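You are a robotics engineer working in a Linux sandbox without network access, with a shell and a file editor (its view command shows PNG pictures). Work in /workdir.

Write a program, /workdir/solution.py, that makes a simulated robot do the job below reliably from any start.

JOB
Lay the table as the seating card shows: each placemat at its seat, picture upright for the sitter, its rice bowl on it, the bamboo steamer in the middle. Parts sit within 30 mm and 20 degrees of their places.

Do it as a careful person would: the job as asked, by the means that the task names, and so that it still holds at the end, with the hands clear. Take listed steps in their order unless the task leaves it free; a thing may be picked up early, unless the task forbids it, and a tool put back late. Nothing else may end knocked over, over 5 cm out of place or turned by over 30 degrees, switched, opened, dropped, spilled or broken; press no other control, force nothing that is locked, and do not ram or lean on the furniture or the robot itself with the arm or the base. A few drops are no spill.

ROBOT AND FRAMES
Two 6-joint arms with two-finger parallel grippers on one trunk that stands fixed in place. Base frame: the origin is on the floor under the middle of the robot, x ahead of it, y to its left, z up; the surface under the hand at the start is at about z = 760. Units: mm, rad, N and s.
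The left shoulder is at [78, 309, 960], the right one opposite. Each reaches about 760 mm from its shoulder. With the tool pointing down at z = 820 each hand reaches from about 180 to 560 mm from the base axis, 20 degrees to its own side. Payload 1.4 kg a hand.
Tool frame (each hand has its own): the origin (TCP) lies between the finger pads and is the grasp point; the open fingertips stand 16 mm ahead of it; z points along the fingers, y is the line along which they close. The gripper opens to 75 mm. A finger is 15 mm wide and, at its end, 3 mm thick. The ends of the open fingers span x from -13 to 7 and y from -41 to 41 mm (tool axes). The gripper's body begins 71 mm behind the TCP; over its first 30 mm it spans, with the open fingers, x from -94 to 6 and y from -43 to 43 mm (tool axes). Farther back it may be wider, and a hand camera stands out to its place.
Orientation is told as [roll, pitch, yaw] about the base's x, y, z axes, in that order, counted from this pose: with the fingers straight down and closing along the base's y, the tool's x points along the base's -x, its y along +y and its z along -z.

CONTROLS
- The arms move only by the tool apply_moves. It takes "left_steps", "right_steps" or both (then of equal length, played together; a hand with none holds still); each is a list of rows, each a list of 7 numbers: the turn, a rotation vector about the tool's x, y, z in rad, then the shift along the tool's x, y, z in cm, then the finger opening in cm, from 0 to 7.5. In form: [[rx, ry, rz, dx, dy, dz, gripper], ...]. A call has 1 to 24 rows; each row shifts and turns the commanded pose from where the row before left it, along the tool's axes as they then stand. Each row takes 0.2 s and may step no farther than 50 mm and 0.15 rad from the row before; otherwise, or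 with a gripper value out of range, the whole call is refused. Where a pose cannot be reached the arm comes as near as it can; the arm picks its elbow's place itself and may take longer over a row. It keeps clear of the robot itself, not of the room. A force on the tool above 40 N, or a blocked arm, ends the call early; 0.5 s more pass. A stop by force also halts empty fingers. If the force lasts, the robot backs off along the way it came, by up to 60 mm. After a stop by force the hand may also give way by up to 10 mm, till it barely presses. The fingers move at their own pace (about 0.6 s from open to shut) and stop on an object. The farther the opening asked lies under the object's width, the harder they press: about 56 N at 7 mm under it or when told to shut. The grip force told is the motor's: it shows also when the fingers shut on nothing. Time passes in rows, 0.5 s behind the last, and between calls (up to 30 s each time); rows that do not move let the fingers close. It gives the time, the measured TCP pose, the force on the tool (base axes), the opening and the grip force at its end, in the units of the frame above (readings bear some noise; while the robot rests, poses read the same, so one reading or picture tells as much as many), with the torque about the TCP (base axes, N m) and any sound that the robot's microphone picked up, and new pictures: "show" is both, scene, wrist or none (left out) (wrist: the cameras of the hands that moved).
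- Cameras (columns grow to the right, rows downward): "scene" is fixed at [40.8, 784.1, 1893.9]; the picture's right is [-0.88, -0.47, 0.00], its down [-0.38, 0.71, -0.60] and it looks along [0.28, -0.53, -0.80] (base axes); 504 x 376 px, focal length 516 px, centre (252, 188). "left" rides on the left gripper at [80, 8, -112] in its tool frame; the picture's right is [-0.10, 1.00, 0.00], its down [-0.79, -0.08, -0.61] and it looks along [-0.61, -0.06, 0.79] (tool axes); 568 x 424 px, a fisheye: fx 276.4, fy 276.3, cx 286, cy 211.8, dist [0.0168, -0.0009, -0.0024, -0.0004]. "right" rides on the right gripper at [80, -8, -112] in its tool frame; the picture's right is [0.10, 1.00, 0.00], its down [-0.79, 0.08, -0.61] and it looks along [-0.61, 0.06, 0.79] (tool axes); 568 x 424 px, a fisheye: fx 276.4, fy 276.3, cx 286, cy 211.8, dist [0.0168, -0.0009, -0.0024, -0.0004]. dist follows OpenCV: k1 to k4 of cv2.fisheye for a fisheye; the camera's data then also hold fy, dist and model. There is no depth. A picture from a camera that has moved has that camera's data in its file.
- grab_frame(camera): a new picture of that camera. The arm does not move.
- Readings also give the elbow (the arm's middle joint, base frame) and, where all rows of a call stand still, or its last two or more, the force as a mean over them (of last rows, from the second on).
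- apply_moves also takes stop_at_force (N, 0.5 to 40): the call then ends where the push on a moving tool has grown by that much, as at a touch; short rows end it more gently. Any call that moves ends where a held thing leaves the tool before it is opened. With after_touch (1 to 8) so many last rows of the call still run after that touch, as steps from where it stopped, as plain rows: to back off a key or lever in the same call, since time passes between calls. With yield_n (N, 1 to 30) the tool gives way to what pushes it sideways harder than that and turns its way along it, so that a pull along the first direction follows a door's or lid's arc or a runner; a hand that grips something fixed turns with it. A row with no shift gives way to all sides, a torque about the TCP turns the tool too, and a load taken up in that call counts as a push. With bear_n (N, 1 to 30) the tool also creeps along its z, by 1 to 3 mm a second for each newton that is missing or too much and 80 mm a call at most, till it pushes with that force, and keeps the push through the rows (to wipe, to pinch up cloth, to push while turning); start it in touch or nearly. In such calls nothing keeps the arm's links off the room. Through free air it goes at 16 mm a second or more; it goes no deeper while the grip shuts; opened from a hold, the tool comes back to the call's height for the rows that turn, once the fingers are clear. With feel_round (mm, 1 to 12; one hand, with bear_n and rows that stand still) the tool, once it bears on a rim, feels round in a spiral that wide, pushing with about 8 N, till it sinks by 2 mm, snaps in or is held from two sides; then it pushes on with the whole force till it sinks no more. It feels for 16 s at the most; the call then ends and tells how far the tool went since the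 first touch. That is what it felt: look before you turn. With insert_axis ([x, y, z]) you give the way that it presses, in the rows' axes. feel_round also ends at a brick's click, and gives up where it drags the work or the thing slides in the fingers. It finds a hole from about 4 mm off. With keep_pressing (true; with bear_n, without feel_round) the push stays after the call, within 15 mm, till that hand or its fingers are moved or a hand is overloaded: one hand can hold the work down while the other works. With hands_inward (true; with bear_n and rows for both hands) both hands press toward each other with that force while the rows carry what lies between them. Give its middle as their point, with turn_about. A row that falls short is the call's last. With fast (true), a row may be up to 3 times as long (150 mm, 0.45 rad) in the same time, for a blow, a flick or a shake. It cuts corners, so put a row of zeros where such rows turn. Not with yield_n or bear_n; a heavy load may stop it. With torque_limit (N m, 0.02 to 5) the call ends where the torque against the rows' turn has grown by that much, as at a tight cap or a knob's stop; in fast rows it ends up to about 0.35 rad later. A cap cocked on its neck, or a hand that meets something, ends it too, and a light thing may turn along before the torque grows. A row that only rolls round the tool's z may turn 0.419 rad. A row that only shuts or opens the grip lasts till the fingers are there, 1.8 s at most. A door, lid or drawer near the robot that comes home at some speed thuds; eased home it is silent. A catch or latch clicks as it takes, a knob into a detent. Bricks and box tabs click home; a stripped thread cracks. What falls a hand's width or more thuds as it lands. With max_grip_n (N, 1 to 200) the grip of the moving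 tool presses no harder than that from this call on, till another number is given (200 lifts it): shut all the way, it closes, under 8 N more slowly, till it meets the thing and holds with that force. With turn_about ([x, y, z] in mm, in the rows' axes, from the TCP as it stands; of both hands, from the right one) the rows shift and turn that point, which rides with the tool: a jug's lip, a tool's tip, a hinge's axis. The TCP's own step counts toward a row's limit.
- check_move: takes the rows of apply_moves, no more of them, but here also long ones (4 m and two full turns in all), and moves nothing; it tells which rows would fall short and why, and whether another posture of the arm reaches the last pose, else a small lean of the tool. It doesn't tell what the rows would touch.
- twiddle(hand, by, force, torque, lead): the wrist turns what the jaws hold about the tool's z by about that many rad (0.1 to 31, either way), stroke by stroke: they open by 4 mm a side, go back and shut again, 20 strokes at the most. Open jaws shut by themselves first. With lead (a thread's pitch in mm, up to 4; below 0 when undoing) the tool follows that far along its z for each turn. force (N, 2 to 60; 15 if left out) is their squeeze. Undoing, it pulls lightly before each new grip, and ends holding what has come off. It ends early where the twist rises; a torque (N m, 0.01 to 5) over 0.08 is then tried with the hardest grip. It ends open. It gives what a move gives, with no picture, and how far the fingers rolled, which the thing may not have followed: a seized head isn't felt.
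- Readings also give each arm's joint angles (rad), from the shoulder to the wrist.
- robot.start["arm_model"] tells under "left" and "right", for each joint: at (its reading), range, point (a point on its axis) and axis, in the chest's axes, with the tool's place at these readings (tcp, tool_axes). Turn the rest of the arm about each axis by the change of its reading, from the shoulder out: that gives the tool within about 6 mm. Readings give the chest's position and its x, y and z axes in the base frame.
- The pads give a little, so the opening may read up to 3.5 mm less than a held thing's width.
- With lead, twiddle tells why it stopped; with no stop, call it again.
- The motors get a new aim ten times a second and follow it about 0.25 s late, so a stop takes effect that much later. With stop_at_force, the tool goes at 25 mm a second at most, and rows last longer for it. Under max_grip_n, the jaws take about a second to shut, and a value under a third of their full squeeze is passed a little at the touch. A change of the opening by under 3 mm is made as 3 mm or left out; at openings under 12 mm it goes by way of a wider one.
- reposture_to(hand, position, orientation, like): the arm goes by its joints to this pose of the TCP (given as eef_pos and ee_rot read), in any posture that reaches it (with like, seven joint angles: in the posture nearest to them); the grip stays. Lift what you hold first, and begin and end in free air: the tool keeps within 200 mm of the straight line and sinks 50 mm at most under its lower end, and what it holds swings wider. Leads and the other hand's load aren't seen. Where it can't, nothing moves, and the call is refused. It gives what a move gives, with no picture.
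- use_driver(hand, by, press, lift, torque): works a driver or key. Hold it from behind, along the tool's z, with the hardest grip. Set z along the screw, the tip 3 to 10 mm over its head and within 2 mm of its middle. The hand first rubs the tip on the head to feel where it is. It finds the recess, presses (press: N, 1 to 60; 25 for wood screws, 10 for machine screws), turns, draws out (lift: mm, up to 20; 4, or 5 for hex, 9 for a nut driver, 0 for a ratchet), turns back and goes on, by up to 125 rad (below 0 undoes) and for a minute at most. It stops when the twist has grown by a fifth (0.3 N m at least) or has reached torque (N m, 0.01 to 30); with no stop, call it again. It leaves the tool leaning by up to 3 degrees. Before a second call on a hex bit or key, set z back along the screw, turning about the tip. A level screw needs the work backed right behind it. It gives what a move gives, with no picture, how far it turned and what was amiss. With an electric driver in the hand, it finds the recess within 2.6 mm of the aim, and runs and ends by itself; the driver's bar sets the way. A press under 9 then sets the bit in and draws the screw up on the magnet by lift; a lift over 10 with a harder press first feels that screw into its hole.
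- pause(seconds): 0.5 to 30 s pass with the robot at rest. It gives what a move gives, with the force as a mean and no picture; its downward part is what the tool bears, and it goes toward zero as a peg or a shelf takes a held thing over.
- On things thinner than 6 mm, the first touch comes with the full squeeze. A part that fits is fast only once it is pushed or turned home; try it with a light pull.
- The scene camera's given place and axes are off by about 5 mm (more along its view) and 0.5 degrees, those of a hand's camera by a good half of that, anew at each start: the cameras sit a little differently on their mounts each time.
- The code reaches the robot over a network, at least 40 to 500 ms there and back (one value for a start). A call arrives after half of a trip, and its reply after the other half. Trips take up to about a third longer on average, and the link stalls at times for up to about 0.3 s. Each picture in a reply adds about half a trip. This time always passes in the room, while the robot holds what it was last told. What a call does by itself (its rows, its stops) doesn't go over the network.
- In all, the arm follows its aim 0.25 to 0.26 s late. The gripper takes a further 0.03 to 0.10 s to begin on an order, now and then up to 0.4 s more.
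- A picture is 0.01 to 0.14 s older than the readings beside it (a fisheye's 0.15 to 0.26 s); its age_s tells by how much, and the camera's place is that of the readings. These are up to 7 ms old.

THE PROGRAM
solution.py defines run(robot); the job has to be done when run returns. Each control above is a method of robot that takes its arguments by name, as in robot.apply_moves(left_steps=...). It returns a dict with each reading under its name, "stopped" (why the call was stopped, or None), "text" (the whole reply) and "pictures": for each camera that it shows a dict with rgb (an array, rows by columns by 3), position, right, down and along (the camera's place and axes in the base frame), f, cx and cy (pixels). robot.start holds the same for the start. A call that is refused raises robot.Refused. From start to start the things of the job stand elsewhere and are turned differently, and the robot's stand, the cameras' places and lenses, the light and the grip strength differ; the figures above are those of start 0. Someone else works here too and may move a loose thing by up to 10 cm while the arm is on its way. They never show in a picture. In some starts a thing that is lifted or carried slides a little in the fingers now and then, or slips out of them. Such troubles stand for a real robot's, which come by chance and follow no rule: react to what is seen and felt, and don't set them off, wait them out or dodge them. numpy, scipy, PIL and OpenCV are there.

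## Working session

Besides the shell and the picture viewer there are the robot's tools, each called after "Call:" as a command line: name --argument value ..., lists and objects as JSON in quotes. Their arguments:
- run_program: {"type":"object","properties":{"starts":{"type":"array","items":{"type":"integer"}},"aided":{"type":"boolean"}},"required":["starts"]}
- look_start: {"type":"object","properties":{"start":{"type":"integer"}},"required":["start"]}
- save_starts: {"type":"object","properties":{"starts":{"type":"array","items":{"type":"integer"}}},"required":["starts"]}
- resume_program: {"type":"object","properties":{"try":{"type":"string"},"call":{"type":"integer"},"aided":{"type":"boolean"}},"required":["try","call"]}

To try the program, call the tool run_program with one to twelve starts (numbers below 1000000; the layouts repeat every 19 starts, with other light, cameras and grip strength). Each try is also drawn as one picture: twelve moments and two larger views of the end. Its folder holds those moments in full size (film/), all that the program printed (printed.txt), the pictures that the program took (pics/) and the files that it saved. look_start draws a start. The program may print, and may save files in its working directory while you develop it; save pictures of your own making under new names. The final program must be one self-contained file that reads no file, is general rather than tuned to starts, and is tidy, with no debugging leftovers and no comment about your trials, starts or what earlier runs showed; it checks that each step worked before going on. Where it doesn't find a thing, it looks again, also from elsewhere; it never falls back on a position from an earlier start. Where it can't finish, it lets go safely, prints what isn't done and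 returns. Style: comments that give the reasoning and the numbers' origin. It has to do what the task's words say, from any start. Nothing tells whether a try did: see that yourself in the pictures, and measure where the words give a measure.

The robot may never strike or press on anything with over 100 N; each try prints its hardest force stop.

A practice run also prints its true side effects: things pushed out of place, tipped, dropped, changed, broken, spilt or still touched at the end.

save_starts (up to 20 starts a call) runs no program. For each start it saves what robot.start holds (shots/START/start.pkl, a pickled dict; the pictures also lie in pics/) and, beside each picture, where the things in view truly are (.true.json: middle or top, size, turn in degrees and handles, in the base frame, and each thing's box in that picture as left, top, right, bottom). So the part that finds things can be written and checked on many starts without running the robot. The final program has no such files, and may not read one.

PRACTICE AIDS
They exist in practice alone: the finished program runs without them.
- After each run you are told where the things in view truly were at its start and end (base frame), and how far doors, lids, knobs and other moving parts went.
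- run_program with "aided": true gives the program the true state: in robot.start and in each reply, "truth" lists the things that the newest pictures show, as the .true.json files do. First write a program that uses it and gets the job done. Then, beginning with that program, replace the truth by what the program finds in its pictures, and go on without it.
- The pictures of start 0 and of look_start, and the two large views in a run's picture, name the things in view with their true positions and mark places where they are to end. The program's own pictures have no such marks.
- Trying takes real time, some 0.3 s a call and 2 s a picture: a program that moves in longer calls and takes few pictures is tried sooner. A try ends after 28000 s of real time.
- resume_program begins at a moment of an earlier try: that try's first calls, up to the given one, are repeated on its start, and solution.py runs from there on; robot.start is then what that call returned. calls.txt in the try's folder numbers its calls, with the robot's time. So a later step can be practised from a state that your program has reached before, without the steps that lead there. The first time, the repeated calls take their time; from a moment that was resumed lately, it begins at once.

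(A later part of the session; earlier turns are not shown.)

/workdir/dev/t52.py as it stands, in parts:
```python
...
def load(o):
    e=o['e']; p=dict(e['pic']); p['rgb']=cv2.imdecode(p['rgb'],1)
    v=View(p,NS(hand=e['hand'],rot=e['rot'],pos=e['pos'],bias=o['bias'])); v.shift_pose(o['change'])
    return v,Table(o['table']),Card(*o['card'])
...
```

```bash
cd /workdir; cat dev/src/p6*
```

```text
# ---------------------------------------------------------------- work with the fingertips

TILTS = np.arange(0.0, 0.66, 0.05)
FARTHEST = 645.0                 # from the shoulder's axis, at the greatest of these tilts


def raised(hand, pose, by):
    """The pose lifted, and drawn in as far as the arm needs it."""
    pos, rot = pose
    inward = at_height(unit(shoulder(hand) - pos[:2]), 0.0)
    trials = pos + by * UP + np.arange(0, 80, 4.0)[:, None] * inward
    return trials[reaches(hand, trials, rot).argmax()], rot


def touch_down(arm, pose, beyond):
    """From above, set the shut fingers on the surface that the pose names, and tell them to go so much beyond."""
    arm.aim, arm.opening = (arm.pos, arm.rot), 0.0
    arm.move(raised(arm.hand, pose, 16), 20)
    arm.move((pose[0] - beyond * UP, pose[1]), 3.5)       # under 20 mm a second the touch is soft


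def drag(arm, path, tilt, rolls, level, force):
    """Slide the fingertips along a path, pressing on the mat that lies at this level.

    They are told to push down, and forward against the mat's friction (0.6 as measured). The joints' own
    friction is worth 7 mm of depth more, and a lead that is set anew every few points by how far they trailed.
    """
    arm.grip(0)
    touch_down(arm, tip_pose(arm.hand, path[0], TOP + level * MAT_H, tilt, rolls[0]), 7)
    tip = arm.tip(tilt, rolls[0])
    arm.move(pressing(arm.hand, path[0], tip[2] - 7, tilt, rolls[0], -force * UP), 5)
    course = bearing(np.gradient(path, axis=0))
    pushes, lead = force * at_height(0.6 * towards(course), -1.0), 5 * towards(course[0])
    for first in range(1, len(path), 5):
        part = slice(first, first + 5)
        leads = np.array([spin(lead, angle - course[first - 1]) for angle in course[part]])
        arm.follow(*pressing(arm.hand, path[part] + leads, tip[2] - 7, tilt, rolls[part], pushes[part]), 20)
        tip = arm.tip(tilt, rolls[part][-1])
        DBG("  slide err", path[part][-1] - tip[:2], "lead", leads[-1], "z", round(tip[2]), "F", round(norm(arm.force)))
        lead = leads[-1] + 0.8 * (path[part][-1] - tip[:2])
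        lead *= min(1, 25 / (norm(lead) + 1e-9))
    for _ in range(2):
        short = path[-1] - arm.tip(tilt, rolls[-1])[:2]
        if not 3 < norm(short) < 40:
            break
        arm.shift(at_height(unit(short) * min(norm(short), 15), 0.0), 8)
    # Take the sideways pull out of the soft arm first, or it would flick the mat as it rises.
    arm.follow([arm.pos - 4 * UP, arm.pos + 10 * UP], [arm.rot] * 2, 8)
    arm.move(raised(arm.hand, arm.aim, 75), 30)


def skim(arm, mat, path, tilt, roll):
    """Feel whether a mat lies on another; if so, push it by its side, which leaves the lower one behind.

    In motion the arm holds its height to some 3 mm only. So the fingertips start too low and rise slowly:
    for a good part of the way they pass over the lower mat and still meet the upper.
    """
    arm.grip(0)
    heights = []
    for xy in (path[7], path[0]):
        if heights:
            arm.follow(*tip_pose(arm.hand, path[[7, 0]], TOP + 32, tilt, roll), 14)
        touch_down(arm, tip_pose(arm.hand, xy, TOP + (0 if heights else 2 * MAT_H), tilt, roll), 18)
        arm.shift(0 * UP, 1, rest=1)
        heights.append(arm.tip(tilt, roll)[2])
    top, table = heights
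    layers = round((top - table) / MAT_H)
    mat.single = layers < 2
    DBG("  skim: thick %.1f" % (top - table))
    if not mat.single:
        underside = (top + table + (layers - 2) * MAT_H) / 2
        z = table + 3
        for _ in range(8):
            arm.follow(*tip_pose(arm.hand, path[:1], z, tilt, roll), 4, rest=1)
            if arm.tip(tilt, roll)[2] > underside - 2:
                break
            z += 3
        for first, height in zip(range(1, len(path), 2), np.linspace(0, 4, len(path) // 2)):
            DBG("   h %.1f" % (arm.tip(tilt, roll)[2] - table))
            z += 0.5 * (underside + height - arm.tip(tilt, roll)[2])
            arm.follow(*tip_pose(arm.hand, path[first:first + 2], z, tilt, roll), 8)
    arm.move(raised(arm.hand, arm.aim, 85), 30)


def plan_skim(scene, mat):
    """A sweep from the bare table into a mat: (hand, path of the fingertips, tilt, roll) or None.

    It goes round a shoulder, as the joints that set the height then rest, and the fingers' straight back leads.
    """
    options = []
    for hand, sense, length in product(SIDE, (1, -1), (100, 65)):
        out = mat.xy - shoulder(hand)
        along = np.arange(-MAT_R - 28, length - MAT_R, 7.5)
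        path = shoulder(hand) + norm(out) * towards(bearing(out) + sense * along / norm(out))
        way = mat.xy + np.linspace(0, length, 10)[:, None] * unit(mat.xy - path[3])
        able = reaches(hand, *tip_pose(hand, path, TOP + 8, TILTS[5:, None], 1.2 * sense)).all(1)
        tilt = TILTS[5 + able.argmax()]
        hard, soft = scene.room(way, MAT_R, scene.tall()), scene.room(way[:7], MAT_R, scene.in_the_way(mat))
        if (able.any() and scene.room(path[0], 18, scene.all("mat")) > 0 and hard[1:].min() > min(hard[0], 10)
                and soft.min() > -8 and scene.headroom(*tip_pose(hand, path, TOP, tilt, 1.2 * sense), 0).min() > 10):
            cost = 0.3 * norm(way[-1] - (mat.seat.xy if mat.seat else scene.middle)) + 100 * tilt - length
            options.append((cost + mat.luck(), hand, path, tilt, 1.2 * sense))
    return min(options, key=lambda option: option[0])[1:] if options else None


def plan_slide(scene, path, twist=0.0):
    """How the fingertips can slide along a path while they turn by twist: (cost, hand, tilt, rolls) or None."""
    options = []
    some = np.unique(np.r_[0:len(path):3, len(path) - 1])
    # The command runs ahead of the fingertips, and the soft hand may tip forward, which lowers its camera.
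    course = at_height(unit(np.gradient(path, axis=0)), 0.0)[some]
    tipping = turn(0.2 * np.cross(UP, course))
    for hand in SIDE:
        out = path - shoulder(hand)
        if norm(out).max() > FARTHEST:
            continue
        rolls = bearing(out) - np.linspace(0, twist, len(path))
        rolls = rolls - (rolls.max() + rolls.min()) / 2 + np.linspace(-1.5, 1.5, 7)[:, None]
        able = reaches(hand, *tip_pose(hand, path[some], TOP + 8, TILTS[:, None, None], rolls[:, some])).all(-1)
        # If the fingers' end lies level, there is no telling which of its corners bears.
        level = np.exp(-(np.sin(TILTS)[:, None] * np.cos(rolls[:, 0]) / 0.12) ** 2)
        cost = np.where(able, 40 * TILTS[:, None] + 20 * level, np.inf)
        for i in np.flatnonzero(able.any(0)):
            tilt = TILTS[cost[:, i].argmin()]
            pos, rot = tip_pose(hand, path[some], TOP, tilt, rolls[i, some])
            gap = min(scene.headroom(pos + 22 * course, rot, 0).min(), scene.headroom(pos, tipping @ rot, 0).min() + 10)
            if gap > 10:
                options.append((cost[:, i].min() + norm(out).mean() / 50 - min(gap, 35), hand, tilt, rolls[i]))
    return min(options, key=lambda option: option[0]) if options else None


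def follow_mat(path, presses, twists, gain, slip):
    """Where the fingertips must go for a mat to follow a path, and how far the mat turns on the way.

    A mat can't be twisted on the spot. But pressed near its rim (presses: from its middle) and dragged,
    it swings round behind the fingers, the more so if these turn the same way (twists: rad a mm).
    The rates are as measured, to be taken times gain; the fingers slip ahead by a share of their way.
    """
    fingers, turns = [path[0] + presses], [np.zeros(len(presses))]
    for step, middle in zip(np.diff(path, axis=0), path[1:]):
        weight = np.minimum(norm(presses) / 76, 1.1) ** 3
        hold = 0.1 + 0.33 * weight
        swing = gain * (0.0054 * weight * dot(spin(unit(presses), QUARTER), step) + hold * twists * norm(step)) / (1 + hold)
        swept = spin(presses, QUARTER) * swing[:, None]
        presses = presses * np.cos(swing)[:, None] + swept + slip * (step + swept)
        fingers.append(middle + presses)
        turns.append(turns[-1] + swing)
    return np.stack(fingers, 1), np.stack(turns, 1)


def plan_drag(scene, mat, path, askew):
    """The drag that takes a mat farthest along a path and turns it most nearly by askew.

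    Gives (points of the path covered, turn, fingertip path, hand, tilt, rolls) or None.
    """
    rho, angle, twists = (grid.ravel() for grid in np.meshgrid(
        [0, 15, 35, 52, 64, 75], np.arange(0, 6.28, np.pi / 12), np.linspace(-0.014, 0.014, 15)))
    keep = ((rho > 0) | (angle == 0)) & (rho <= max(75 - 11 * mat.fails, 52))      # it may have missed the rim
    presses, twists = (rho[:, None] * towards(angle))[keep], twists[keep]
    way = path[:48]
    along = np.r_[0, np.cumsum(norm(np.diff(path, axis=0)))]
    fingers, turns = follow_mat(way, presses, twists, 1.0, 0.025)
    worst_fingers, worst_turns = follow_mat(way, presses, twists, 1.3, 0.07)
    doubt = np.abs(worst_turns - turns)
    doubt += 0.12 * (norm(presses)[:, None] / 76) ** 2 * np.minimum(along[:len(way)] / 60, 1)
    # As it turns about the fingers, an error in the turn is one in its place: keep that off the card.
    nudge = np.maximum.accumulate(np.maximum(1.5 * doubt * norm(presses)[:, None] - scene.card.gap(way) + MAT_R, 0), 1)
    far = np.min([np.maximum.accumulate(norm(fingers - shoulder(hand)), 1) for hand in SIDE], 0)
    left, spare = np.maximum(np.abs(askew - turns) - 0.04, 0), along[-1] - along[:len(way)]
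    cost = (0.3 * spare + (spare > 1) * np.maximum(110 - along[:len(way)] / 2, 40)
            + 300 * np.maximum(left - spare / 300, 0) + 60 * left + 120 * doubt + (3 + scene.card_strayed() / 5) * nudge
            + 1500 * np.abs(twists)[:, None] + 0.1 * np.maximum(far - 480, 0))
    cuts = np.unique(np.r_[len(way) - 1, np.arange(6, len(way) - 4, 5)])
    possible = ((far < FARTHEST) & (np.maximum.accumulate(norm(worst_fingers - way), 1) < 82)
                & (np.abs(twists[:, None] * along[:len(way)]) < 2.4))
    cost = np.where(possible, cost, np.inf)[:, cuts]
    best = None
    for flat in cost.ravel().argsort()[:250]:
        i, cut = flat // len(cuts), cuts[flat % len(cuts)]
        if not cost.flat[flat] < (best[0] + 15 if best else np.inf):
            break
        how = plan_slide(scene, fingers[i, :cut + 1], twists[i] * along[cut])
        if how and (not best or cost.flat[flat] + how[0] < best[0]):
            best = (cost.flat[flat] + how[0], cut + 1, turns[i, cut], fingers[i, :cut + 1], *how[1:])
    return best and best[1:]


def peeling_strokes(mat):
    """Strokes that may pull a mat off those below: (cost, path of the fingertips, of its middle, its turn).

    A lower mat comes along if it bears much of the push, so the fingers press near the rim where the mat overhangs,
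    and keep off the lower ones. There they must pull at a slant not to slip off; the mat then tips and swings round
    like a trailer. They creep outward by a twentieth of their way.
    """
    def apart(xy):
        return np.min([norm(xy - lower.xy) for lower in mat.below], 0)

    sides = np.arange(0, 2 * np.pi, np.pi / 12)
    inward = mat.xy + np.arange(MAT_R, 0, -1.0)[:, None, None] * towards(sides)
    bridged = np.min([segment_distance(inward, one.xy, other.xy) for one, other in product(mat.below, repeat=2)], 0)
    free, unborne = ((np.cumsum(distance < MAT_R, 0) == 0).sum(0) for distance in (apart(inward), bridged))
    overhangs = np.minimum(free, 2.5 * (unborne - 6))       # where it bridges two lower mats, these bear it too
    for side, overhang in zip(sides, overhangs):
        press = MAT_R - np.clip(0.4 * overhang, 7, 17)
        borne = (MAT_R - press) / max(apart(mat.xy + press * towards(side)) - press, 1)      # by the law of the lever
        for slant in (-1.0, -0.55, 0.0, 0.55, 1.0):
            if overhang < np.clip(0.75 * overhangs.max(), SLIVER - 2, 45) or abs(slant) < (press - 68.5) / 11.5:
                continue
            fingers = mat.xy + press * towards(side) + np.arange(0, 300, 10.0)[:, None] * towards(side + slant)
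            middles, lever, turned = [mat.xy], press, 0.0
            for finger in fingers[1:]:
                turned += np.interp(press, (62, 75), (0.25, 1.0)) * np.sin(slant - turned) * 10 / lever
                lever += 0.5
                middles.append(finger - lever * towards(side + turned))
                if len(middles) > 4 and (lever > MAT_R or apart(middles[-1]) > 2 * MAT_R + 18):
                    break
            fingers = fingers[:len(middles)]
            if apart(fingers).min() > min(apart(fingers[0]), MAT_R + 25) - 2:
                yield 400 * borne - 4 * min(overhang, 40), fingers + mat.bite * towards(side), np.array(middles), turned


CARD_SPREAD = 180.0              # the card's weight rests on the corners of its foot, this far from its middle


def pushed(card, spot, push):
    """The card after a push: it both yields and turns, in the ratio that the spread of its footing sets."""
    lever = spot - card.xy
    shift = (CARD_SPREAD ** 2 * push + lever * (lever @ push)) / (CARD_SPREAD ** 2 + lever @ lever)
    return Card(card.xy + shift, card.yaw + spin(lever, QUARTER) @ shift / CARD_SPREAD ** 2)


def plan_card_push(scene, seat, slack):
    """A push on the card by its corner nearest to the seat: (hand, three poses, the card after it) or None.

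    The card may end 50 mm from where it stood and the mat 30 mm from its seat: use a like share of both.
    The fingers go farther by slack, which earlier pushes have shown to get lost.
    """
    card = scene.card
    end = np.sign((seat.xy - card.xy) @ card.left)
    spot = card.foot + 9 * card.back + end * CARD_WIDTH / 2 * card.left
    before, beside = (card.foot - seat.xy) @ card.back, end * (seat.xy - spot) @ card.left
    if beside > max(30, 2 * before):
        # The seat lies beside the card: the straight back of the fingers pushes on the board's edge.
        inward, touch = card.yaw - end * QUARTER, spot + 25 * card.back + 10 * end * card.left
    else:
        inward = card.yaw
        touch = spot = spot - 22 * end * card.left
    trials = []
    for angle in inward + np.linspace(-0.4, 0.4, 5):
        for length in range(4, 100, 2):
            after = pushed(card, spot, length * towards(angle))
            gap, strayed = after.gap(seat.xy) - MAT_R, norm(after.xy - scene.card_home)
            if strayed < 40:
                risk = (max(3 - gap, 0) / 24) ** 4 + (strayed / 42) ** 4
                trials.append((risk, gap, length, angle, norm(after.xy - card.xy)))
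    if not trials or min(trials)[1] < card.gap(seat.xy) - MAT_R + 4:
        return None
    _, _, length, angle, shift = min(trials)
    length *= 1 if shift < 20 else 0.7       # most of a long way, then look again
    path = np.array([touch - 30 * towards(inward), touch, touch + (length + slack) * towards(angle)])
    hand = nearer_hand(spot)
    for tilt in np.arange(0.7, 1.15, 0.1):
        poses = tip_pose(hand, path, TOP + 25, tilt, -end * QUARTER)
        if reaches(hand, *poses).all() and scene.headroom(*poses, 0, card=False).min() > 8:
            return hand, list(zip(*poses)), pushed(card, spot, length * towards(angle))
    return None


def push_card(arm, start, touch, end):
    arm.grip(0)
    arm.aim = arm.pos, arm.rot
    arm.move(start, 12)
    arm.shift(start[0] - arm.pos, 8, rest=1)
    offset = arm.aim[0] - arm.pos
    arm.follow([touch[0] + offset, end[0] + offset], [touch[1], end[1]], 4, rest=1)
    DBG("  card push short by", end[0] - arm.pos)
    arm.shift(np.clip(end[0] - arm.pos, -15, 15), 4, rest=1)
    DBG("  card push short by", end[0] - arm.pos)
    arm.move((start[0] + offset, start[1]), 15)
    arm.move(raised(arm.hand, start, 70), 25)


# ---------------------------------------------------------------- carrying by the rim

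# Distance of the grasp from the middle, its height, the flare of the wall, and the opening.
RIM = {"bowl": (52.0, 48.0, 0.30, 48.0), "steamer": (84.0, 44.0, 0.0, 30.0)}
# As measured, how far from its aim it comes to stand: towards the fingers' front, and away from the hand.
CREEP = {"bowl": (6.0, 7.5), "steamer": (11.5, 1.0)}
SWINGS = np.linspace(-1.9, 1.9, 21)


def rim_pose(hand, kind, xy, rise, side, swing, extra):
    """The fingers astride the rim, which lies on this side of the tool; extra lean gains reach."""
    reach, height, flare, _ = RIM[kind]
    yaw = bearing(xy - shoulder(hand)) + swing
    inward = side * towards(yaw + QUARTER)
    pos = at_height(xy - inward * (reach + height * np.asarray(extra))[..., None], TOP + height + rise)
    return pos, about(2, yaw) @ DOWN @ about(0, -side * (flare + extra))


def plan_carry(scene, thing, path, rise):
    """The best arm and grasp for carrying a thing along a path: (hand, side, swings, extra leans) or None."""
    options = []
    share = np.linspace(0, 1, len(path))
    pairs = np.stack(np.indices((len(SWINGS),) * 2), -1).reshape(-1, 2)
    between = pairs[:, :1] + share * (pairs[:, 1:] - pairs[:, :1])
    rises = np.r_[0, np.full(len(path) - 2, rise), 0][:, None]
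    for hand in SIDE:
        for side in (1, -1):
            extra = np.full((len(path), len(SWINGS)), np.nan)
            for lean in np.arange(0.3 if thing.kind == "bowl" else 0.15, -0.01, -0.05):
                pose = rim_pose(hand, thing.kind, path[:, None], rise + 15, side, SWINGS, np.full(extra.shape, lean))
                extra[reaches(hand, *pose)] = lean
            pose = rim_pose(hand, thing.kind, path[:, None], rises, side, SWINGS, np.nan_to_num(extra))
            gap = scene.headroom(*pose, RIM[thing.kind][3], [thing])
            stretch = np.maximum(LEAST_BEND + 0.25 - posture_of(hand, *pose)[..., 2], 0)
            merit = np.where(np.isnan(extra) | (gap < 8), -1e4, np.minimum(gap, 35) - 100 * (extra + stretch))
            if len(thing.buns):
                inner_finger = (pose[0][0, :, :2] - thing.xy) * 0.8
                merit[0] += np.minimum(norm(inner_finger[:, None] - thing.buns).min(1) - 30, 0)
            steps = np.arange(len(path))
            on_way = np.minimum(merit[steps, np.floor(between).astype(int)], merit[steps, np.ceil(between).astype(int)])
            total = (on_way.min(1) + on_way[:, 0] + on_way[:, -1] - 0.5 * np.abs(pairs[:, 0] - pairs[:, 1])
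                     - 2 * np.abs(SWINGS[pairs]).max(1))
            best = total.argmax()
            if on_way[best].min() > -1e3:
                leans = np.maximum(extra[steps, np.floor(between[best]).astype(int)],
                                   extra[steps, np.ceil(between[best]).astype(int)])
                options.append((total[best] + thing.luck(), hand, side, np.interp(between[best], np.arange(len(SWINGS)), SWINGS), leans))
    return max(options, key=lambda option: option[0])[1:] if options else None


def clear_of_rim(hand, pose):
    """A grasp drawn back along the fingers, and lifted."""
    pos, rot = pose
    return raised(hand, (pos - 30 * rot[:, 2], rot), 45)


def carry(arm, thing, path, rise, floors, side, swings, leans):
    """Take a thing by its rim and carry it low, so that a slip does no harm."""
    kind, opening = thing.kind, RIM[thing.kind][3]
    creep = spin(np.multiply(CREEP[kind], (1, side)), bearing(path[-1] - shoulder(arm.hand)) + swings[-1])
    path = path - np.linspace(0, creep, len(path))
    grasp = rim_pose(arm.hand, kind, path[0], floors[0], side, swings[0], leans[0])
    arm.aim, arm.opening = (arm.pos, arm.rot), opening
    above = grasp[0] - 38 * grasp[1][:, 2]
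    arm.follow([above], [grasp[1]], 12, rest=1)
    arm.shift(above - arm.pos, 10)
    arm.shift(38 * grasp[1][:, 2], 5)
    if arm.pos[2] - grasp[0][2] > 4 and norm(path[0] - shoulder(arm.hand)) > 450:
        arm.shift(np.clip(grasp[0] - arm.pos, -15, 15), 4)       # far out, the joints' friction holds it up
    if arm.pos[2] - grasp[0][2] > 8:
        raise Hindered(f"the fingers met something above the {kind}'s rim")
    arm.grip(0, max_grip_n=4)                       # too little to dent a bun
    DBG("  grasp", arm.pos - grasp[0], "width", arm.width)
    if not 1.2 < arm.width < 22:
        arm.grip(opening, max_grip_n=200)
        raise Hindered(f"the fingers missed the {kind}'s rim")
    arm.grip(0, max_grip_n=200)
    arm.holding = True
    offset = arm.aim[0] - arm.pos
    pos, rot = rim_pose(arm.hand, kind, path, rise, side, swings, leans + 0.06)     # the load bends it back
    arm.move((pos[0] + offset, rot[0]), 6)
    sag = max(pos[0, 2] - arm.pos[2], 0) * UP
    arm.follow(pos + offset + sag, rot, 22, rest=1)
    DBG("  carried", arm.pos - pos[-1], "sag", sag[2], "width", arm.width)
    goal = rim_pose(arm.hand, kind, path[-1], floors[1], side, swings[-1], leans[-1])
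    drift = at_height((arm.aim[0] - arm.pos)[:2], 0.0)
    arm.move((goal[0] + drift + sag + 8 * UP, rot[-1]), 6)
    arm.move((goal[0] + drift - 2 * UP, rot[-1]), 3)
    DBG("  set", arm.pos - goal[0], "width", arm.width)
    let_go(arm, opening)


def let_go(arm, opening):
    arm.holding = False
    arm.grip(opening * 0.8)
    arm.move((arm.aim[0] - 35 * arm.rot[:, 2], arm.aim[1]), 9)
    arm.move(raised(arm.hand, arm.aim, 45), 25)
```

```bash
cd /workdir; cat dev/src/p8*
```

```text
# ---------------------------------------------------------------- choosing the next step

# The task allows 30 mm and 20 degrees; the map is good to some 10 mm and 3 degrees.
NEAR, STILL_NEAR = 12.0, 19.0
STRAIGHT, STILL_STRAIGHT = np.radians(11.5), np.radians(14.5)


def allowed(thing):
    """How far off and how askew a thing may be: a bit more after each try, and most once it has passed."""
    ease = 1 if thing.done else np.clip((thing.arrivals - 1) / 5, 0, 1)
    return NEAR + ease * (STILL_NEAR - NEAR), STRAIGHT + ease * (STILL_STRAIGHT - STRAIGHT)


class Step:
    """One action: the hand goes above the thing, act(arm, offset) does the work, and the thing should be at end."""

    def __init__(self, label, thing, hand, above, act, end):
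        self.label, self.thing, self.hand, self.above, self.act, self.end = label, thing, hand, above, act, end
        self.turned = 0.0        # how far a mat should turn
        self.way = [end]         # of its middle
        self.makes_way_for = None
        self.arrives = False     # whether the end is the thing's own place


def making_way(step, mat):
    if step:
        step.makes_way_for = mat
    return step


class Planner:
    def __init__(self, scene):
        self.scene = scene
        self.card_pushes = 5     # that may still be made
        self.card_slack = 0.0
        self.mats_first = True   # till nothing more can be done for them

    def laid(self, mat):
        if mat.askew is None or mat.below or self.scene.above(mat):
            return False
        near, straight = allowed(mat)
        place = self.scene.place_of(mat.seat)
        passed = (norm(mat.xy - place) < near and abs(mat.askew) < straight
                  and norm(mat.xy - mat.seat.xy) < min(near + 0.45 * norm(place - mat.seat.xy), 26))
        mat.done |= passed
        return passed

    def stands_at(self, thing, xy):
        passed = norm(thing.xy - xy) < allowed(thing)[0]
        thing.done |= passed and thing.doubt < GOOD
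        return passed

    def open_seats(self):
        laid = [mat.seat for mat in self.scene.all("mat") if self.laid(mat)]
        return [seat for seat in self.scene.seats if seat not in laid]

    def open_places(self):
        """The tall things that aren't in their places yet, and these places.

        A seat gets a bowl of its colour; among like bowls, the one that was found nearest. Far places come first,
        so that nothing is carried past what already stands, and the steamer comes last.
        """
        scene = self.scene
        bowls, mats = scene.all("bowl"), [mat for mat in scene.all("mat") if mat.done]
        spots = [np.mean([seat.xy] + [mat.xy for mat in mats if mat.seat is seat], 0) for seat in scene.seats]
        cost = [[np.sqrt(norm(bowl.found_at - seat.xy))
                 + (1e4 * norm(np.median(bowl.tints, 0) - seat.tint) ** 2 if bowl.tints else 0)
                 for bowl in bowls] for seat in scene.seats]
        places = sorted(((bowls[j], spots[i]) for i, j in zip(*linear_sum_assignment(cost))), key=lambda p: -p[1][0])
        # The plan draws the steamer a little off the table's own middle: keep near to both.
        places += [(steamer, 0.7 * scene.middle + 0.3 * scene.table.middle) for steamer in scene.all("steamer")]
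        return [(thing, xy) for thing, xy in places if not self.stands_at(thing, xy)]

    def not_done(self):
        scene = self.scene
        left = [f"{scene.missing(kind)} {kind} not found" for kind in SIZES if scene.missing(kind)]
        left += [f"no mat lies rightly at the seat at {seat.xy.round()}" for seat in self.open_seats()]
        return left + [f"no {thing.kind} stands at {xy.round()}" for thing, xy in self.open_places()]

    def choose(self):
        """The most urgent step. What has failed three times in a row waits, if anything else can be done."""
        first = None
        for step in filter(None, self.steps()):
            if not step.thing or step.thing.fails < 3:
                return step
            first = first or step
        return first

    def steps(self):
        """Steps that would bring the job forward, the most urgent first; None where one can't be planned."""
        scene = self.scene
        if self.open_seats() and self.mats_first:
            yield from self.mat_steps()
            return
        places = self.open_places()
        for thing, xy in places:
            if scene.room(xy, thing.radius, scene.tall([thing])) > -8 and (thing.kind == "bowl" or len(places) == 1):
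                yield self.bring(thing, xy)
        for thing, xy in places:
            for other in scene.tall([thing]):
                if scene.room(xy, thing.radius, [other]) < 25 and other in dict(places):
                    yield self.park(other)
        for thing, xy in places:
            if scene.room(xy, thing.radius, scene.tall([thing])) > -8:
                yield self.bring(thing, xy)

    def mat_steps(self):
        scene = self.scene
        seats, mats = self.open_seats(), [mat for mat in scene.all("mat") if not self.laid(mat)]
        for thing in scene.tall():
            on_mat = any(norm(thing.xy - mat.xy) < MAT_R + thing.radius - 25 for mat in mats)
            if on_mat or not thing.done and scene.lane_gap(thing.xy, thing.radius, seats) < -5:
                yield self.park(thing)
        for seat in seats:
            if scene.card.gap(seat.xy) - MAT_R < -10 and self.card_pushes:
                yield self.ease_card(seat)
        tops = [mat for mat in mats if mat.seat and not scene.above(mat)]
        free = sorted((mat for mat in tops if not mat.below and mat.askew is not None), key=lambda mat: -mat.seat.xy[0])
        routes = [(mat, *scene.route(mat, scene.place_of(mat.seat))) for mat in free]
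        suspects = [mat for mat in scene.all("mat") if scene.may_hide(mat)]
        # A mat that has made way for another stays put till that has passed, and one that may hide another
        # till it has been felt, unless nothing else can be done.
        for waiting in (False, True):
            ready = [route for route in routes if (route[0].waits_for in mats or route[0] in suspects) == waiting]
            for mat, path, blockers in ready:
                if not blockers:
                    yield self.deliver(mat, path)
            if not waiting:
                yield from (self.skim(mat) for mat in suspects)
                for mat in [mat for mat in tops if mat.below]:
                    yield from (way(mat) for way in (self.peel, self.skim)[::-1 if mat.fails == 2 else 1])
            blocks = [(other, path, mat) for mat, path, blockers in ready for other in blockers]
            shoves = [(*self.clear_spot(other, path), other, mat) for other, path, mat in blocks if other.kind == "mat"]
            for _, spot, other, mat in sorted(shoves, key=lambda shove: shove[0]):
                yield making_way(self.shove(other, spot), mat)
            for other, path, _ in blocks:
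                if other.kind != "mat":
                    yield self.park(other, path)
        # Nothing could be planned: make room beside the mats, or move a stack into the open.
        for mat in tops + suspects:
            for other in sorted(scene.tall(), key=lambda thing: norm(thing.xy - mat.xy))[:2]:
                if norm(other.xy - mat.xy) < MAT_R + other.radius + 90 and other.waits_for is not mat:
                    yield making_way(self.park(other, mat.xy[None], 100), mat)
            if len(mat.below) == 1 or mat in suspects:
                others = np.array([other.xy for other in scene.in_the_way(mat)])
                yield self.shove(mat, self.clear_spot(mat, others, 60)[1])

    # ------------------------------------------------------------ steps with mats

    def stacked(self, mat):
        return bool(mat.below or self.scene.may_hide(mat))

    def slide_step(self, label, mat, force, fingers, hand, tilt, rolls, way):
        level = 1.5 if self.stacked(mat) else 1
        above = raised(hand, tip_pose(hand, fingers[0], TOP + MAT_H, tilt, rolls[0]), 85)
        step = Step(label, mat, hand, above, lambda arm, _: drag(arm, fingers, tilt, rolls, level, force), way[-1])
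        step.way = way
        step.info = f"press {fingers[0] - mat.xy} rho {norm(fingers[0] - mat.xy):.0f} move {fingers[-1] - fingers[0]} tilt {tilt:.2f} rolls {rolls[[0, -1]]}"
        return step

    def drag_step(self, label, mat, path, askew=0.0):
        how = plan_drag(self.scene, mat, path, askew)
        if how is None:
            return None
        count, turned, *slide = how
        # A mat follows the fingers from about 2 N on, two of them from 4 N.
        step = self.slide_step(label, mat, 3.5 + self.stacked(mat) + min(mat.fails, 2), *slide, path[:count])
        step.turned = turned
        return step

    def deliver(self, mat, path):
        """Drag a free mat to its seat, turning it on the way; by a detour if the way is too short for that."""
        scene, cells, askew = self.scene, self.scene.cells, mat.askew
        step = self.drag_step("drag a mat to its seat", mat, path, askew)
        if step:
            step.arrives = len(step.way) == len(path)
            if abs(askew - step.turned) < 0.8 * STRAIGHT + norm(step.end - path[-1]) / 200:
                return step
        cost = (np.abs(norm(cells - mat.xy) - min(20 + 150 * abs(askew), 150))
                + 0.3 * (scene.ways_from(mat)[0] + norm(cells - path[-1]))
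                + 4 * np.maximum(25 - scene.room(cells, MAT_R, scene.in_the_way(mat)), 0)
                + 0.3 * np.maximum(shoulder_distances(cells).min(0) - 480, 0))
        for _ in range(4):
            way, blockers = scene.route(mat, cells[cost.argmin()])
            detour = None if blockers else self.drag_step("turn a mat", mat, way, askew)
            if detour and detour.turned * np.sign(askew) > min(0.45 * abs(askew), 0.35):
                return detour
            cost[norm(cells - way[-1]) < 45] = np.inf
        return step if len(path) > 3 else None

    def peel(self, mat):
        """Pull the top mat off the ones below. It may brush other mats on the way, but nothing else."""
        scene = self.scene
        options = []
        for (cost, fingers, path, turned), share in product(peeling_strokes(mat), (1, 0.8, 0.6)):
            count = max(int(share * len(path)), min(len(path), 7))
            fingers, path, turned = fingers[:count], path[:count], share * turned
            hard = scene.room(path, MAT_R, scene.tall())
            room = scene.room(path[1:], MAT_R, scene.in_the_way(mat)).min()
            short = max(2 * MAT_R + 18 - min(norm(path[-1] - lower.xy) for lower in mat.below), 0)
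            if hard.min() > min(hard[0] - 2, 5) and room > -30:
                to_go = 0.3 * norm(path[-1] - mat.seat.xy) + 35 * abs((mat.askew or 0.0) - turned)
                far = (0.4 * max(shoulder_distances(fingers).max(1).min() - 540, 0)
                       + 2 * max(shoulder_distances(path[-1]).min() - 550, 0))
                options.append((cost + 2 * short + 3 * len(path) + to_go + far + mat.luck()
                                - 2 * min(room, 25) - 4 * min(room, 0), fingers, path))
        force = 3.0 if mat.bite > 0 else 4.5 + min(mat.fails, 2)      # lightly, once a lower mat has come along
        for _, fingers, path in sorted(options, key=lambda option: option[0]):
            how = plan_slide(scene, fingers)
            if how:
                return self.slide_step("peel a mat off", mat, force, fingers, *how[1:], path)
        return None

    def skim(self, mat):
        how = plan_skim(self.scene, mat)
        if how is None:
            return None
        hand, path, tilt, roll = how
        above = raised(hand, tip_pose(hand, path[7], TOP + MAT_H, tilt, roll), 85)
        return Step("skim a mat off", mat, hand, above, lambda arm, _: skim(arm, mat, path, tilt, roll),
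                    mat.xy + 0.4 * (path[-1] - path[4]))

    def clear_spot(self, mat, avoid, gap=15):
        """The cost of moving a mat clear of some points, and where to: not far, and not away from its own seat."""
        scene, cells = self.scene, self.scene.cells
        room = np.minimum(scene.room(cells, MAT_R, scene.in_the_way(mat)),
                          norm(cells[:, None] - avoid).min(1) - 2 * MAT_R - gap + 10)
        home = mat.seat.xy if mat.seat else scene.middle
        cost = (scene.ways_from(mat)[0] + 0.7 * (norm(cells - home) - norm(mat.xy - home)) + 100 * mat.done
                + 20 * np.maximum(15 - room, 0) + 3 * np.maximum(shoulder_distances(cells).min(0) - 520, 0))
        return cost.min(), cells[cost.argmin()]

    def shove(self, mat, spot):
        """Drag a mat aside, with what lies under it."""
        way, blockers = self.scene.route(mat, spot)
        if blockers or len(way) < 4 or self.scene.above(mat):
            return None
        return self.drag_step("drag a mat aside", mat, way, 0.0 if mat.below else mat.askew or 0.0)

    def ease_card(self, seat):
        how = plan_card_push(self.scene, seat, self.card_slack)
        if how is None:
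            return None
        hand, poses, after = how
        return Step("ease the card off a seat", None, hand, raised(hand, poses[0], 70),
                    lambda arm, _: push_card(arm, *poses), after)

    # ------------------------------------------------------------ steps with bowls and the steamer

    def carry_step(self, label, thing, goal):
        """Carry low round the other things if there is a way, else over them."""
        scene = self.scene
        path, blockers = scene.route(thing, goal)
        floors = [scene.floor_at(xy) for xy in (thing.xy, goal)]
        low = [] if blockers else [(resample(path, 25), 22)]
        for way, rise in low + [(resample(np.array([thing.xy, goal]), 25), 90)]:
            how = plan_carry(scene, thing, way, rise)
            if how:
                hand, side, swings, leans = how
                above = clear_of_rim(hand, rim_pose(hand, thing.kind, way[0], floors[0], side, swings[0], leans[0]))
                # What the hand finds amiss at the start holds only for postures near to that one.
                fading = np.exp(-(norm(way - way[0])[:, None] / 250) ** 2)
                return Step(label, thing, hand, above, lambda arm, offset: carry(
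                    arm, thing, way + fading * offset, rise, floors, side, swings, leans), goal)
        return None

    def bring(self, thing, goal):
        scene, cells = self.scene, self.scene.cells
        step = self.carry_step(f"set a {thing.kind} in its place", thing, goal - thing.miss * (norm(goal - thing.xy) < 45))
        if step:
            step.arrives = True
            return step
        # Out of one arm's reach: hand it over by way of a spot that both arms reach.
        room = scene.room(cells, thing.radius, scene.tall([thing]))
        spot = cells[(shoulder_distances(cells).max(0) + 20 * np.maximum(35 - room, 0)).argmin()]
        return self.carry_step(f"hand a {thing.kind} over", thing, spot) if norm(spot - thing.xy) > 60 else None

    def park(self, thing, avoid=None, gap=15):
        """Set a tall thing down off the lanes of the mats; shift its new neighbours first if need be."""
        scene, cells = self.scene, self.scene.cells
        room = np.minimum(scene.room(cells, 0, scene.all("mat")), scene.lane_gap(cells, 0))
        if avoid is not None:
            room = np.minimum(room, norm(cells[:, None] - avoid).min(1) - MAT_R - gap + 10)
        far = shoulder_distances(cells).min(0)
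        good = (room > BOWL_R + 8) & (far > 200) & (far < 560)
        layouts = parking_layouts(thing, cells[good], room[good], np.maximum(far[good] - 430, 0), [], scene.tall([thing]), 2)
        for _, moves in layouts[:4]:
            for other, spot in moves:
                if scene.room(spot, other.radius, scene.tall([other])) > 6:
                    step = self.carry_step(f"park a {other.kind}", other, spot)
                    if step:
                        return step
        return None


# ---------------------------------------------------------------- the job

MOST_STEPS = 90                  # a table takes about 35, a third of them for the bowls and the steamer


class Job:
    """Look, take the most urgent step, look at what it did, and so on till a look at everything finds nothing amiss."""

    def __init__(self, robot):
        self.eyes = Observer(robot)
        self.scene = self.planner = None
        self.searches = 6            # that may still be made in vain
        self.wary = True             # after a step was called off, the next goes by the fresh look

    def unsure(self):
        """Whether a tall thing is unaccounted for, or a bowl's colour once that matters."""
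        untinted = any(not bowl.tints for bowl in self.scene.all("bowl")) and not self.planner.open_seats()
        return self.scene.missing("bowl") or self.scene.missing("steamer") or untinted

    def search(self, enough):
        if self.searches and not enough():
            DBG("SEARCH", self.planner.not_done())
            self.eyes.search(enough)
            self.searches -= not enough()

    def planned(self):
        """The most urgent step, planned on a fresh sight of its thing; None only after a fresh sight of all."""
        for _ in range(30):
            self.search(lambda: not self.unsure())
            step = self.planner.choose()
            stale = [thing for thing in ([step.thing] if step else self.scene.things) if thing and not thing.fresh]
            if not stale:
                break
            hand = min(self.eyes.busy, default="left")
            self.eyes.inspect(min(stale, key=lambda t: norm(t.xy - self.eyes.arms[hand].pos[:2])), step and step.hand)
        return step

    def next_step(self):
        """The next step. If there is none though the table isn't laid, doubt the map and look again."""
        scene, planner = self.scene, self.planner
        step = self.planned()
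        if step is None and planner.not_done():
            scene.forget([mat for mat in scene.all("mat") if not mat.seat])
            self.search(lambda: not planner.not_done() or not scene.missing("mat") and planner.choose())
            if scene.missing("mat") and self.searches:
                for mat in scene.all("mat"):
                    mat.single = False       # one of them was felt wrongly
            step = self.planned()
        if step is None and planner.open_seats() and planner.mats_first:
            planner.mats_first = False
            step = self.planned()
        return step

    def recover(self, arm):
        """After a move that was cut short: set down what is held, and rise."""
        for _ in range(3):
            try:
                if arm.holding and arm.width > 1.2:
                    arm.shift(min(TOP + 46 - arm.pos[2], 0) * UP, 3)
                if arm.holding:
                    let_go(arm, 48)
                arm.move(raised(arm.hand, arm.aim, max(TOP + 110 - arm.pos[2], 10)), 15)
                return
            except Hindered:
                arm.width = 0

    def perform(self, step):
        thing, arm = step.thing, self.eyes.arms[step.hand]
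        offset = self.eyes.last_look(step.hand, step.above, thing)
        if offset is None and self.wary:
            print(f"Did not {step.label}: something is not where it was seen")
            self.wary = False
            self.eyes.look(thing.xy if thing else step.above[0][:2], step.hand)
            if thing:
                thing.fresh = False
            return
        self.wary = True
        end = step.end
        try:
            step.act(arm, np.zeros(2) if offset is None else offset)
        except Hindered as reason:
            print(f"Could not {step.label}: {reason}")
            if thing:
                end = thing.xy if norm(arm.pos[:2] - thing.xy) < thing.radius + 45 else arm.pos[:2]
            self.recover(arm)
        for other in self.scene.things:
            other.fresh, other.doubt = False, other.doubt + 2
            other.fails = other.fails if other is thing else min(other.fails, 2)
        if thing:
            self.check(step, end)
        else:
            self.check_card(step.end)

    def check_card(self, expected):
        planner, before = self.planner, self.scene.card
        found = self.eyes.follow_card(expected)
        planner.card_pushes = (planner.card_pushes - 1) * found
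        # The card's middle goes less far than the corner that is pushed.
        short = (expected.xy - self.scene.card.xy) @ unit(expected.xy - before.xy)
        planner.card_slack = np.clip(planner.card_slack + 1.2 * short, -10, 20)

    def check(self, step, end):
        """See where a step has left its thing, and learn from that for the next try."""
        thing = step.thing
        start, below = thing.xy, [(lower, lower.xy) for lower in thing.below]
        thing.xy, thing.doubt, thing.askew, thing.done, thing.waits_for = end, 30.0, None, False, step.makes_way_for
        self.eyes.look(0.8 * end + 0.2 * start if norm(end - start) < 250 else end, step.hand)
        if thing.kind == "mat" and self.scene.card.gap(np.vstack([step.way, thing.xy])).min() < MAT_R + 10:
            self.eyes.follow_card(self.scene.card)       # a mat can nudge the card
        thing.arrivals += step.arrives
        if step.arrives and thing.kind != "mat":
            thing.miss = (thing.xy - step.end) * (norm(end - start) < 60 and norm(thing.xy - step.end) < 28)
        failed = norm(thing.xy - start) < 0.6 * norm(step.end - start) - 4
        if step.label.startswith("skim"):
            failed = not thing.single and (failed or not thing.below)
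        if step.label.startswith("peel") and thing.below:
            self.eyes.inspect(thing, step.hand)
            # If the lower mat came along, the press lay too far in; if nothing moved, it missed the rim.
            if any(norm(lower.xy - xy) > 8 + 0.4 * norm(thing.xy - start) for lower, xy in below):
                thing.bite, failed = min(thing.bite + 3.5, 7), True
            else:
                thing.bite = max(thing.bite - 3, -12) if norm(thing.xy - start) < 12 else max(thing.bite, 0)
        elif step.label.startswith("peel"):
            thing.single = all(norm(lower.xy - thing.xy) > MAT_R and lower in self.scene.things for lower, _ in below)
        thing.fails = (thing.fails + 1) * failed

    def work(self):
        self.eyes.survey()
        self.scene = self.eyes.scene
        self.planner = Planner(self.scene)
        for count in range(MOST_STEPS):
            self.planner.mats_first &= count < MOST_STEPS - 20
            try:
                step = self.next_step()
                if step is None:
                    return
                self.perform(step)
            except Hindered as reason:
                print(f"A move through the air was cut short: {reason}")
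                for hand in self.eyes.busy:
                    self.recover(self.eyes.arms[hand])


def run(robot):
    job = Job(robot)
    try:
        job.work()
        job.eyes.rest(job.eyes.busy)
    except (Hindered, robot.Refused) as reason:
        print(f"Stopped early: {reason}")
        for arm in job.eyes.arms.values():
            job.recover(arm)
    left = job.planner.not_done() if job.planner else ["nothing has been laid"]
    print("Not done: " + "; ".join(left) if left else "The table is laid.")
```

```bash
cd /workdir/dev; cat t82.py | head -40; echo ----; cat t85.py | head -30; echo ----; cat final.py; python3 - <<'E'
import pickle,numpy as np,glob
np.set_printoptions(precision=3,suppress=True,linewidth=200)
for d in sorted(glob.glob('../runs/041_start*')+glob.glob('../runs/038_start*')):
    try: L=pickle.load(open(d+'/log.pkl','rb'))
    except Exception as e: print(d,'no'); continue
    for e in L:
        if e.get('seats'):
            print(d[8:], ' '.join(f"{np.round(s[0]).astype(int)}:{s[2]}" for s in sorted(e['seats'],key=lambda s:s[0][1])));break
E
```

```text
import sys,glob,pickle
from types import SimpleNamespace as NS
src=''.join(open(f).read() for f in sorted(glob.glob('src/p*.py')))
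src=src.replace("            found.append(thing)\n","            found.append(thing); thing.flat=flat; thing.merit=top; thing.r=flat.best_ring(m0, radius, flat.seen)[1]\n").replace("            xy, faint = flat","            top=merit.max(); m0=merit.copy()\n            xy, faint = flat")
def DBG(*a): pass
exec(src)
def logview(e):
    p=dict(e['pic']); p['rgb']=cv2.imdecode(p['rgb'],1)
    v=View(p,NS(hand=e['hand'],rot=e['rot'],pos=e['pos'],bias=e['bias'])); table=Table(e['table'])
    if e['tag']=='look_from':
        if not v.rolled: v.doubt=UNROLLED_DOUBT
        fit_views([v],table)
    return v,table,Card(*e['card'])
if __name__=='__main__':
  out=[]
  for run in sys.argv[2:]:
    L=pickle.load(open(f'../runs/{run}/log.pkl','rb'))
    for i,e in enumerate(L[:125]):
        if e['table'] is None or e['tag'] not in('look_from','last_look'): continue
        v,table,card=logview(e)
        for t in find_tall(v,table,card):
            tr=[np.array(x['centre'][:2]) for x in e['truth'] if t.kind in x['name']]
            err=min([norm(t.xy-q) for q in tr]+[999]); f=t.flat
            ins=f.seen&(norm(f.xy-t.xy)<t.radius-7); rgb=f.rgb[ins]
            wood=np.median(np.append(f.rgb[...,0][f.seen&(f.wood>.8)],1))
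            g=rgb[:,1]; sat=(rgb.max(1)-rgb.min(1))/rgb.max(1).clip(1)
            out.append(dict(run=run,i=i,kind=t.kind,err=err,merit=t.merit,r=t.r,doubt=t.doubt,g=np.percentile(g,[10,50,90])/wood,sat=np.median(sat),edge=np.abs(f.edge[ins]).mean(),strong=(np.abs(f.edge[ins])>.7).mean(),tint=tint_of(rgb),tag=e['tag'],
              rim=np.median(f.at(f.rgb,t.xy+(t.radius-3)*towards(AROUND))[:,1])/wood, outwood=(f.at(f.wood,t.xy+(t.radius+7)*towards(AROUND))>.7).mean()))
  pickle.dump(out,open(sys.argv[1],'wb'))
----
exec(open('t82.py').read().split("if __name__")[0])
import json
np.set_printoptions(precision=2,suppress=True,linewidth=200)
def rawview(run,e):
    for f in sorted(glob.glob(f'../runs/{run}/pics/*_{e["hand"]}.json')):
        j=json.load(open(f))
        if norm(np.array(j['position'])-e['pic']['position'])<0.06:
            e=dict(e); e['pic']=dict(e['pic']); e['pic']['rgb']=cv2.imencode('.png',cv2.imread(f[:-5]+'.png')[...,::-1])[1]; return logview(e)
if __name__=='__main__':
  for run,ids in (('038_start68',[59,62,68,76]),('038_start45',[44]),('038_start66',[33,63]),('037_start49',[31])):
    L=pickle.load(open(f'../runs/{run}/log.pkl','rb'))
    for i in ids:
        r=rawview(run,L[i])
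        if not r: print(run,i,'no raw'); continue
        for t in find_tall(*r):
            f=t.flat; ins=f.seen&(norm(f.xy-t.xy)<t.radius-7); g=np.percentile(f.rgb[ins][:,1],[50,90])
            print(run,i,t.kind,t.xy.round(),'merit %.2f doubt %.0f edge %.3f r %.2f'%(t.merit,t.doubt,np.abs(f.edge[ins]).mean(),g[1]/g[0]))
  B=pickle.load(open('/tmp/B0.pkl','rb'))+pickle.load(open('/tmp/B1.pkl','rb'))
  print([np.mean([b['merit']<m for b in B if b['doubt']<13 and b['kind']=='bowl']) for m in (.27,.3,.33)])
----
"""Errors at the end of a run against the table cluster, from the last truth of each thing in log.pkl."""
import sys,pickle,glob,numpy as np
CL=np.array([(568,-12),(520,-15),(520,42),(522,-66)]); a=np.radians(3.3); R=np.array([[np.cos(a),np.sin(a)],[-np.sin(a),np.cos(a)]])
SEAT=dict(cat=((-241,0),-87),rabbit=((-11,496),-177),dog=((-11,-496),3),pink=((143.6,276.5),93),brown=((143.6,-277),93))
def errors(mats,bowls,steamer):
    c=CL[np.linalg.norm(CL-np.mean([mats['rabbit'][0],mats['dog'][0]],0)-(11,0),axis=1).argmin()]; out=[]; worst=0; wa=0
    for k,(l,y) in SEAT.items():
        g=c+np.array(l)@R; e=np.linalg.norm(mats[k][0]-g); da=(mats[k][1]-y+180)%360-180
        b=min(bowls,key=lambda b:np.linalg.norm(b-g)); eb=np.linalg.norm(b-g); em=np.linalg.norm(b-mats[k][0])
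        out.append(f'{k[:3]} {e:2.0f}/{da:3.0f} b{eb:2.0f}/{em:2.0f}'); worst=max(worst,e,eb,em); wa=max(wa,abs(da))
    e=np.linalg.norm(steamer-c-np.array((-27,0))@R); e0=np.linalg.norm(steamer-c)
    return ' | '.join(out)+f' | st {e:2.0f}/{e0:2.0f} | worst {max(worst,e):.0f} mm {wa:.0f} deg'
if __name__=='__main__':
  for f in sorted(sum((glob.glob(f'/workdir/runs/{r}*/log.pkl') for r in sys.argv[1:]),[])):
    L=pickle.load(open(f,'rb')); mats={}; bowls=[]; st=None; cards=[]
    for e in L:
        for t in e['truth'] or []:
            xy=np.array(t['centre'][:2])
            if t['name'].endswith('mat'): mats[t['name'].split()[0]]=(xy,t['yaw'])
            elif 'steamer' in t['name']: st=xy
            elif 'bowl' in t['name']: bowls=[b for b in bowls if np.linalg.norm(b-xy)>100]+[xy]
            elif 'card' in t['name']: cards.append((xy,t['yaw']))
    print(f.split('/')[-2][4:].ljust(8),errors(mats,bowls,st),'card %.0f/%.0f'%(np.linalg.norm(cards[-1][0]-cards[0][0]),cards[-1][1]-cards[0][1]))
038_start45 [ 530 -460]:[0.191 0.302 0.504] [ 673 -233]:[0.334 0.335 0.33 ] [275  23]:[0.334 0.335 0.33 ] [645 320]:[0.334 0.335 0.33 ] [479 531]:[0.256 0.454 0.286]
038_start57 [ 585 -509]:[0.197 0.293 0.507] [ 726 -283]:[0.348 0.328 0.323] [327 -28]:[0.348 0.328 0.323] [693 269]:[0.348 0.328 0.323] [526 478]:[0.269 0.445 0.281]
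038_start58 [ 584 -510]:[0.222 0.303 0.472] [ 726 -284]:[0.359 0.334 0.305] [326 -28]:[0.359 0.334 0.305] [697 267]:[0.359 0.334 0.305] [529 481]:[0.29  0.442 0.264]
038_start59 [ 587 -514]:[0.214 0.302 0.483] [ 730 -287]:[0.344 0.333 0.321] [327 -31]:[0.344 0.333 0.321] [697 264]:[0.344 0.333 0.321] [530 476]:[0.278 0.442 0.276]
038_start60 [ 533 -561]:[0.185 0.297 0.515] [ 676 -333]:[0.33  0.336 0.333] [273 -77]:[0.33  0.336 0.333] [644 221]:[0.33  0.336 0.333] [477 433]:[0.254 0.454 0.29 ]
038_start61 [ 585 -507]:[0.221 0.299 0.477] [ 727 -281]:[0.357 0.329 0.312] [327 -24]:[0.357 0.329 0.312] [697 273]:[0.357 0.329 0.312] [530 484]:[0.28  0.445 0.271]
038_start62 [ 535 -460]:[0.211 0.302 0.483] [ 676 -234]:[0.36  0.332 0.306] [279  22]:[0.36  0.332 0.306] [647 316]:[0.36  0.332 0.306] [481 528]:[0.283 0.448 0.264]
038_start63 [ 537 -508]:[0.219 0.3   0.478] [ 679 -281]:[0.353 0.331 0.315] [278 -28]:[0.353 0.331 0.315] [645 271]:[0.353 0.331 0.315] [479 480]:[0.275 0.447 0.275]
038_start65 [ 541 -459]:[0.207 0.301 0.488] [ 681 -232]:[0.358 0.333 0.307] [282  19]:[0.358 0.333 0.307] [647 319]:[0.358 0.333 0.307] [480 527]:[0.28  0.451 0.266]
038_start66 [ 535 -459]:[0.21  0.3   0.488] [ 677 -231]:[0.343 0.331 0.324] [276  25]:[0.343 0.331 0.324] [644 323]:[0.343 0.331 0.324] [477 533]:[0.27  0.442 0.285]
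038_start67 [ 535 -512]:[0.192 0.298 0.507] [ 676 -284]:[0.336 0.333 0.33 ] [275 -29]:[0.336 0.333 0.33 ] [644 269]:[0.336 0.333 0.33 ] [477 479]:[0.263 0.448 0.287]
038_start68 [ 533 -505]:[0.203 0.296 0.498] [ 675 -279]:[0.349 0.327 0.322] [275 -24]:[0.349 0.327 0.322] [644 273]:[0.349 0.327 0.322] [476 485]:[0.274 0.441 0.281]
041_start57 [ 585 -509]:[0.196 0.293 0.507] [ 726 -282]:[0.348 0.328 0.323] [327 -29]:[0.348 0.328 0.323] [694 269]:[0.348 0.328 0.323] [527 477]:[0.271 0.443 0.281]
041_start62 [ 535 -460]:[0.211 0.303 0.484] [ 675 -234]:[0.36  0.333 0.306] [279  21]:[0.36  0.333 0.306] [646 316]:[0.36  0.333 0.306] [481 527]:[0.282 0.449 0.265]
041_start69 [ 535 -558]:[0.214 0.299 0.483] [ 677 -331]:[0.349 0.332 0.316] [277 -76]:[0.349 0.332 0.316] [645 222]:[0.349 0.332 0.316] [477 432]:[0.274 0.447 0.275]
041_start70 [ 537 -562]:[0.202 0.299 0.498] [ 678 -335]:[0.345 0.332 0.323] [279 -79]:[0.345 0.332 0.323] [650 217]:[0.345 0.332 0.323] [483 429]:[0.268 0.447 0.281]
041_start71 [ 533 -560]:[0.198 0.302 0.498] [ 675 -333]:[0.337 0.334 0.327] [276 -76]:[0.337 0.334 0.327] [646 219]:[0.337 0.334 0.327] [480 432]:[0.263 0.449 0.285]
041_start72 [ 581 -508]:[0.207 0.304 0.485] [ 723 -281]:[0.353 0.336 0.308] [322 -25]:[0.353 0.336 0.308] [693 272]:[0.353 0.336 0.308] [524 484]:[0.278 0.455 0.262]
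041_start73 [ 545 -517]:[0.187 0.297 0.513] [ 686 -290]:[0.324 0.333 0.341] [286 -32]:[0.324 0.333 0.341] [654 267]:[0.324 0.333 0.341] [488 478]:[0.249 0.448 0.3  ]
041_start74 [ 539 -556]:[0.238 0.298 0.46 ] [ 678 -331]:[0.365 0.328 0.305] [279 -79]:[0.365 0.328 0.305] [643 219]:[0.365 0.328 0.305] [475 427]:[0.288 0.442 0.266]
041_start75 [ 532 -462]:[0.209 0.302 0.487] [ 674 -237]:[0.352 0.333 0.313] [278  20]:[0.352 0.333 0.313] [647 315]:[0.352 0.333 0.313] [481 527]:[0.277 0.449 0.271]
041_start76 [ 583 -505]:[0.189 0.295 0.514] [ 726 -276]:[0.327 0.334 0.338] [324 -21]:[0.327 0.334 0.338] [696 278]:[0.327 0.334 0.338] [527 491]:[0.256 0.445 0.297]
041_start77 [ 581 -509]:[0.206 0.304 0.487] [ 722 -282]:[0.339 0.337 0.322] [324 -26]:[0.339 0.337 0.322] [691 271]:[0.339 0.337 0.322] [524 481]:[0.265 0.451 0.281]
041_start80 [ 590 -507]:[0.201 0.3   0.496] [ 731 -279]:[0.338 0.333 0.327] [329 -26]:[0.338 0.333 0.327] [695 274]:[0.338 0.333 0.327] [527 484]:[0.263 0.45  0.283]
```

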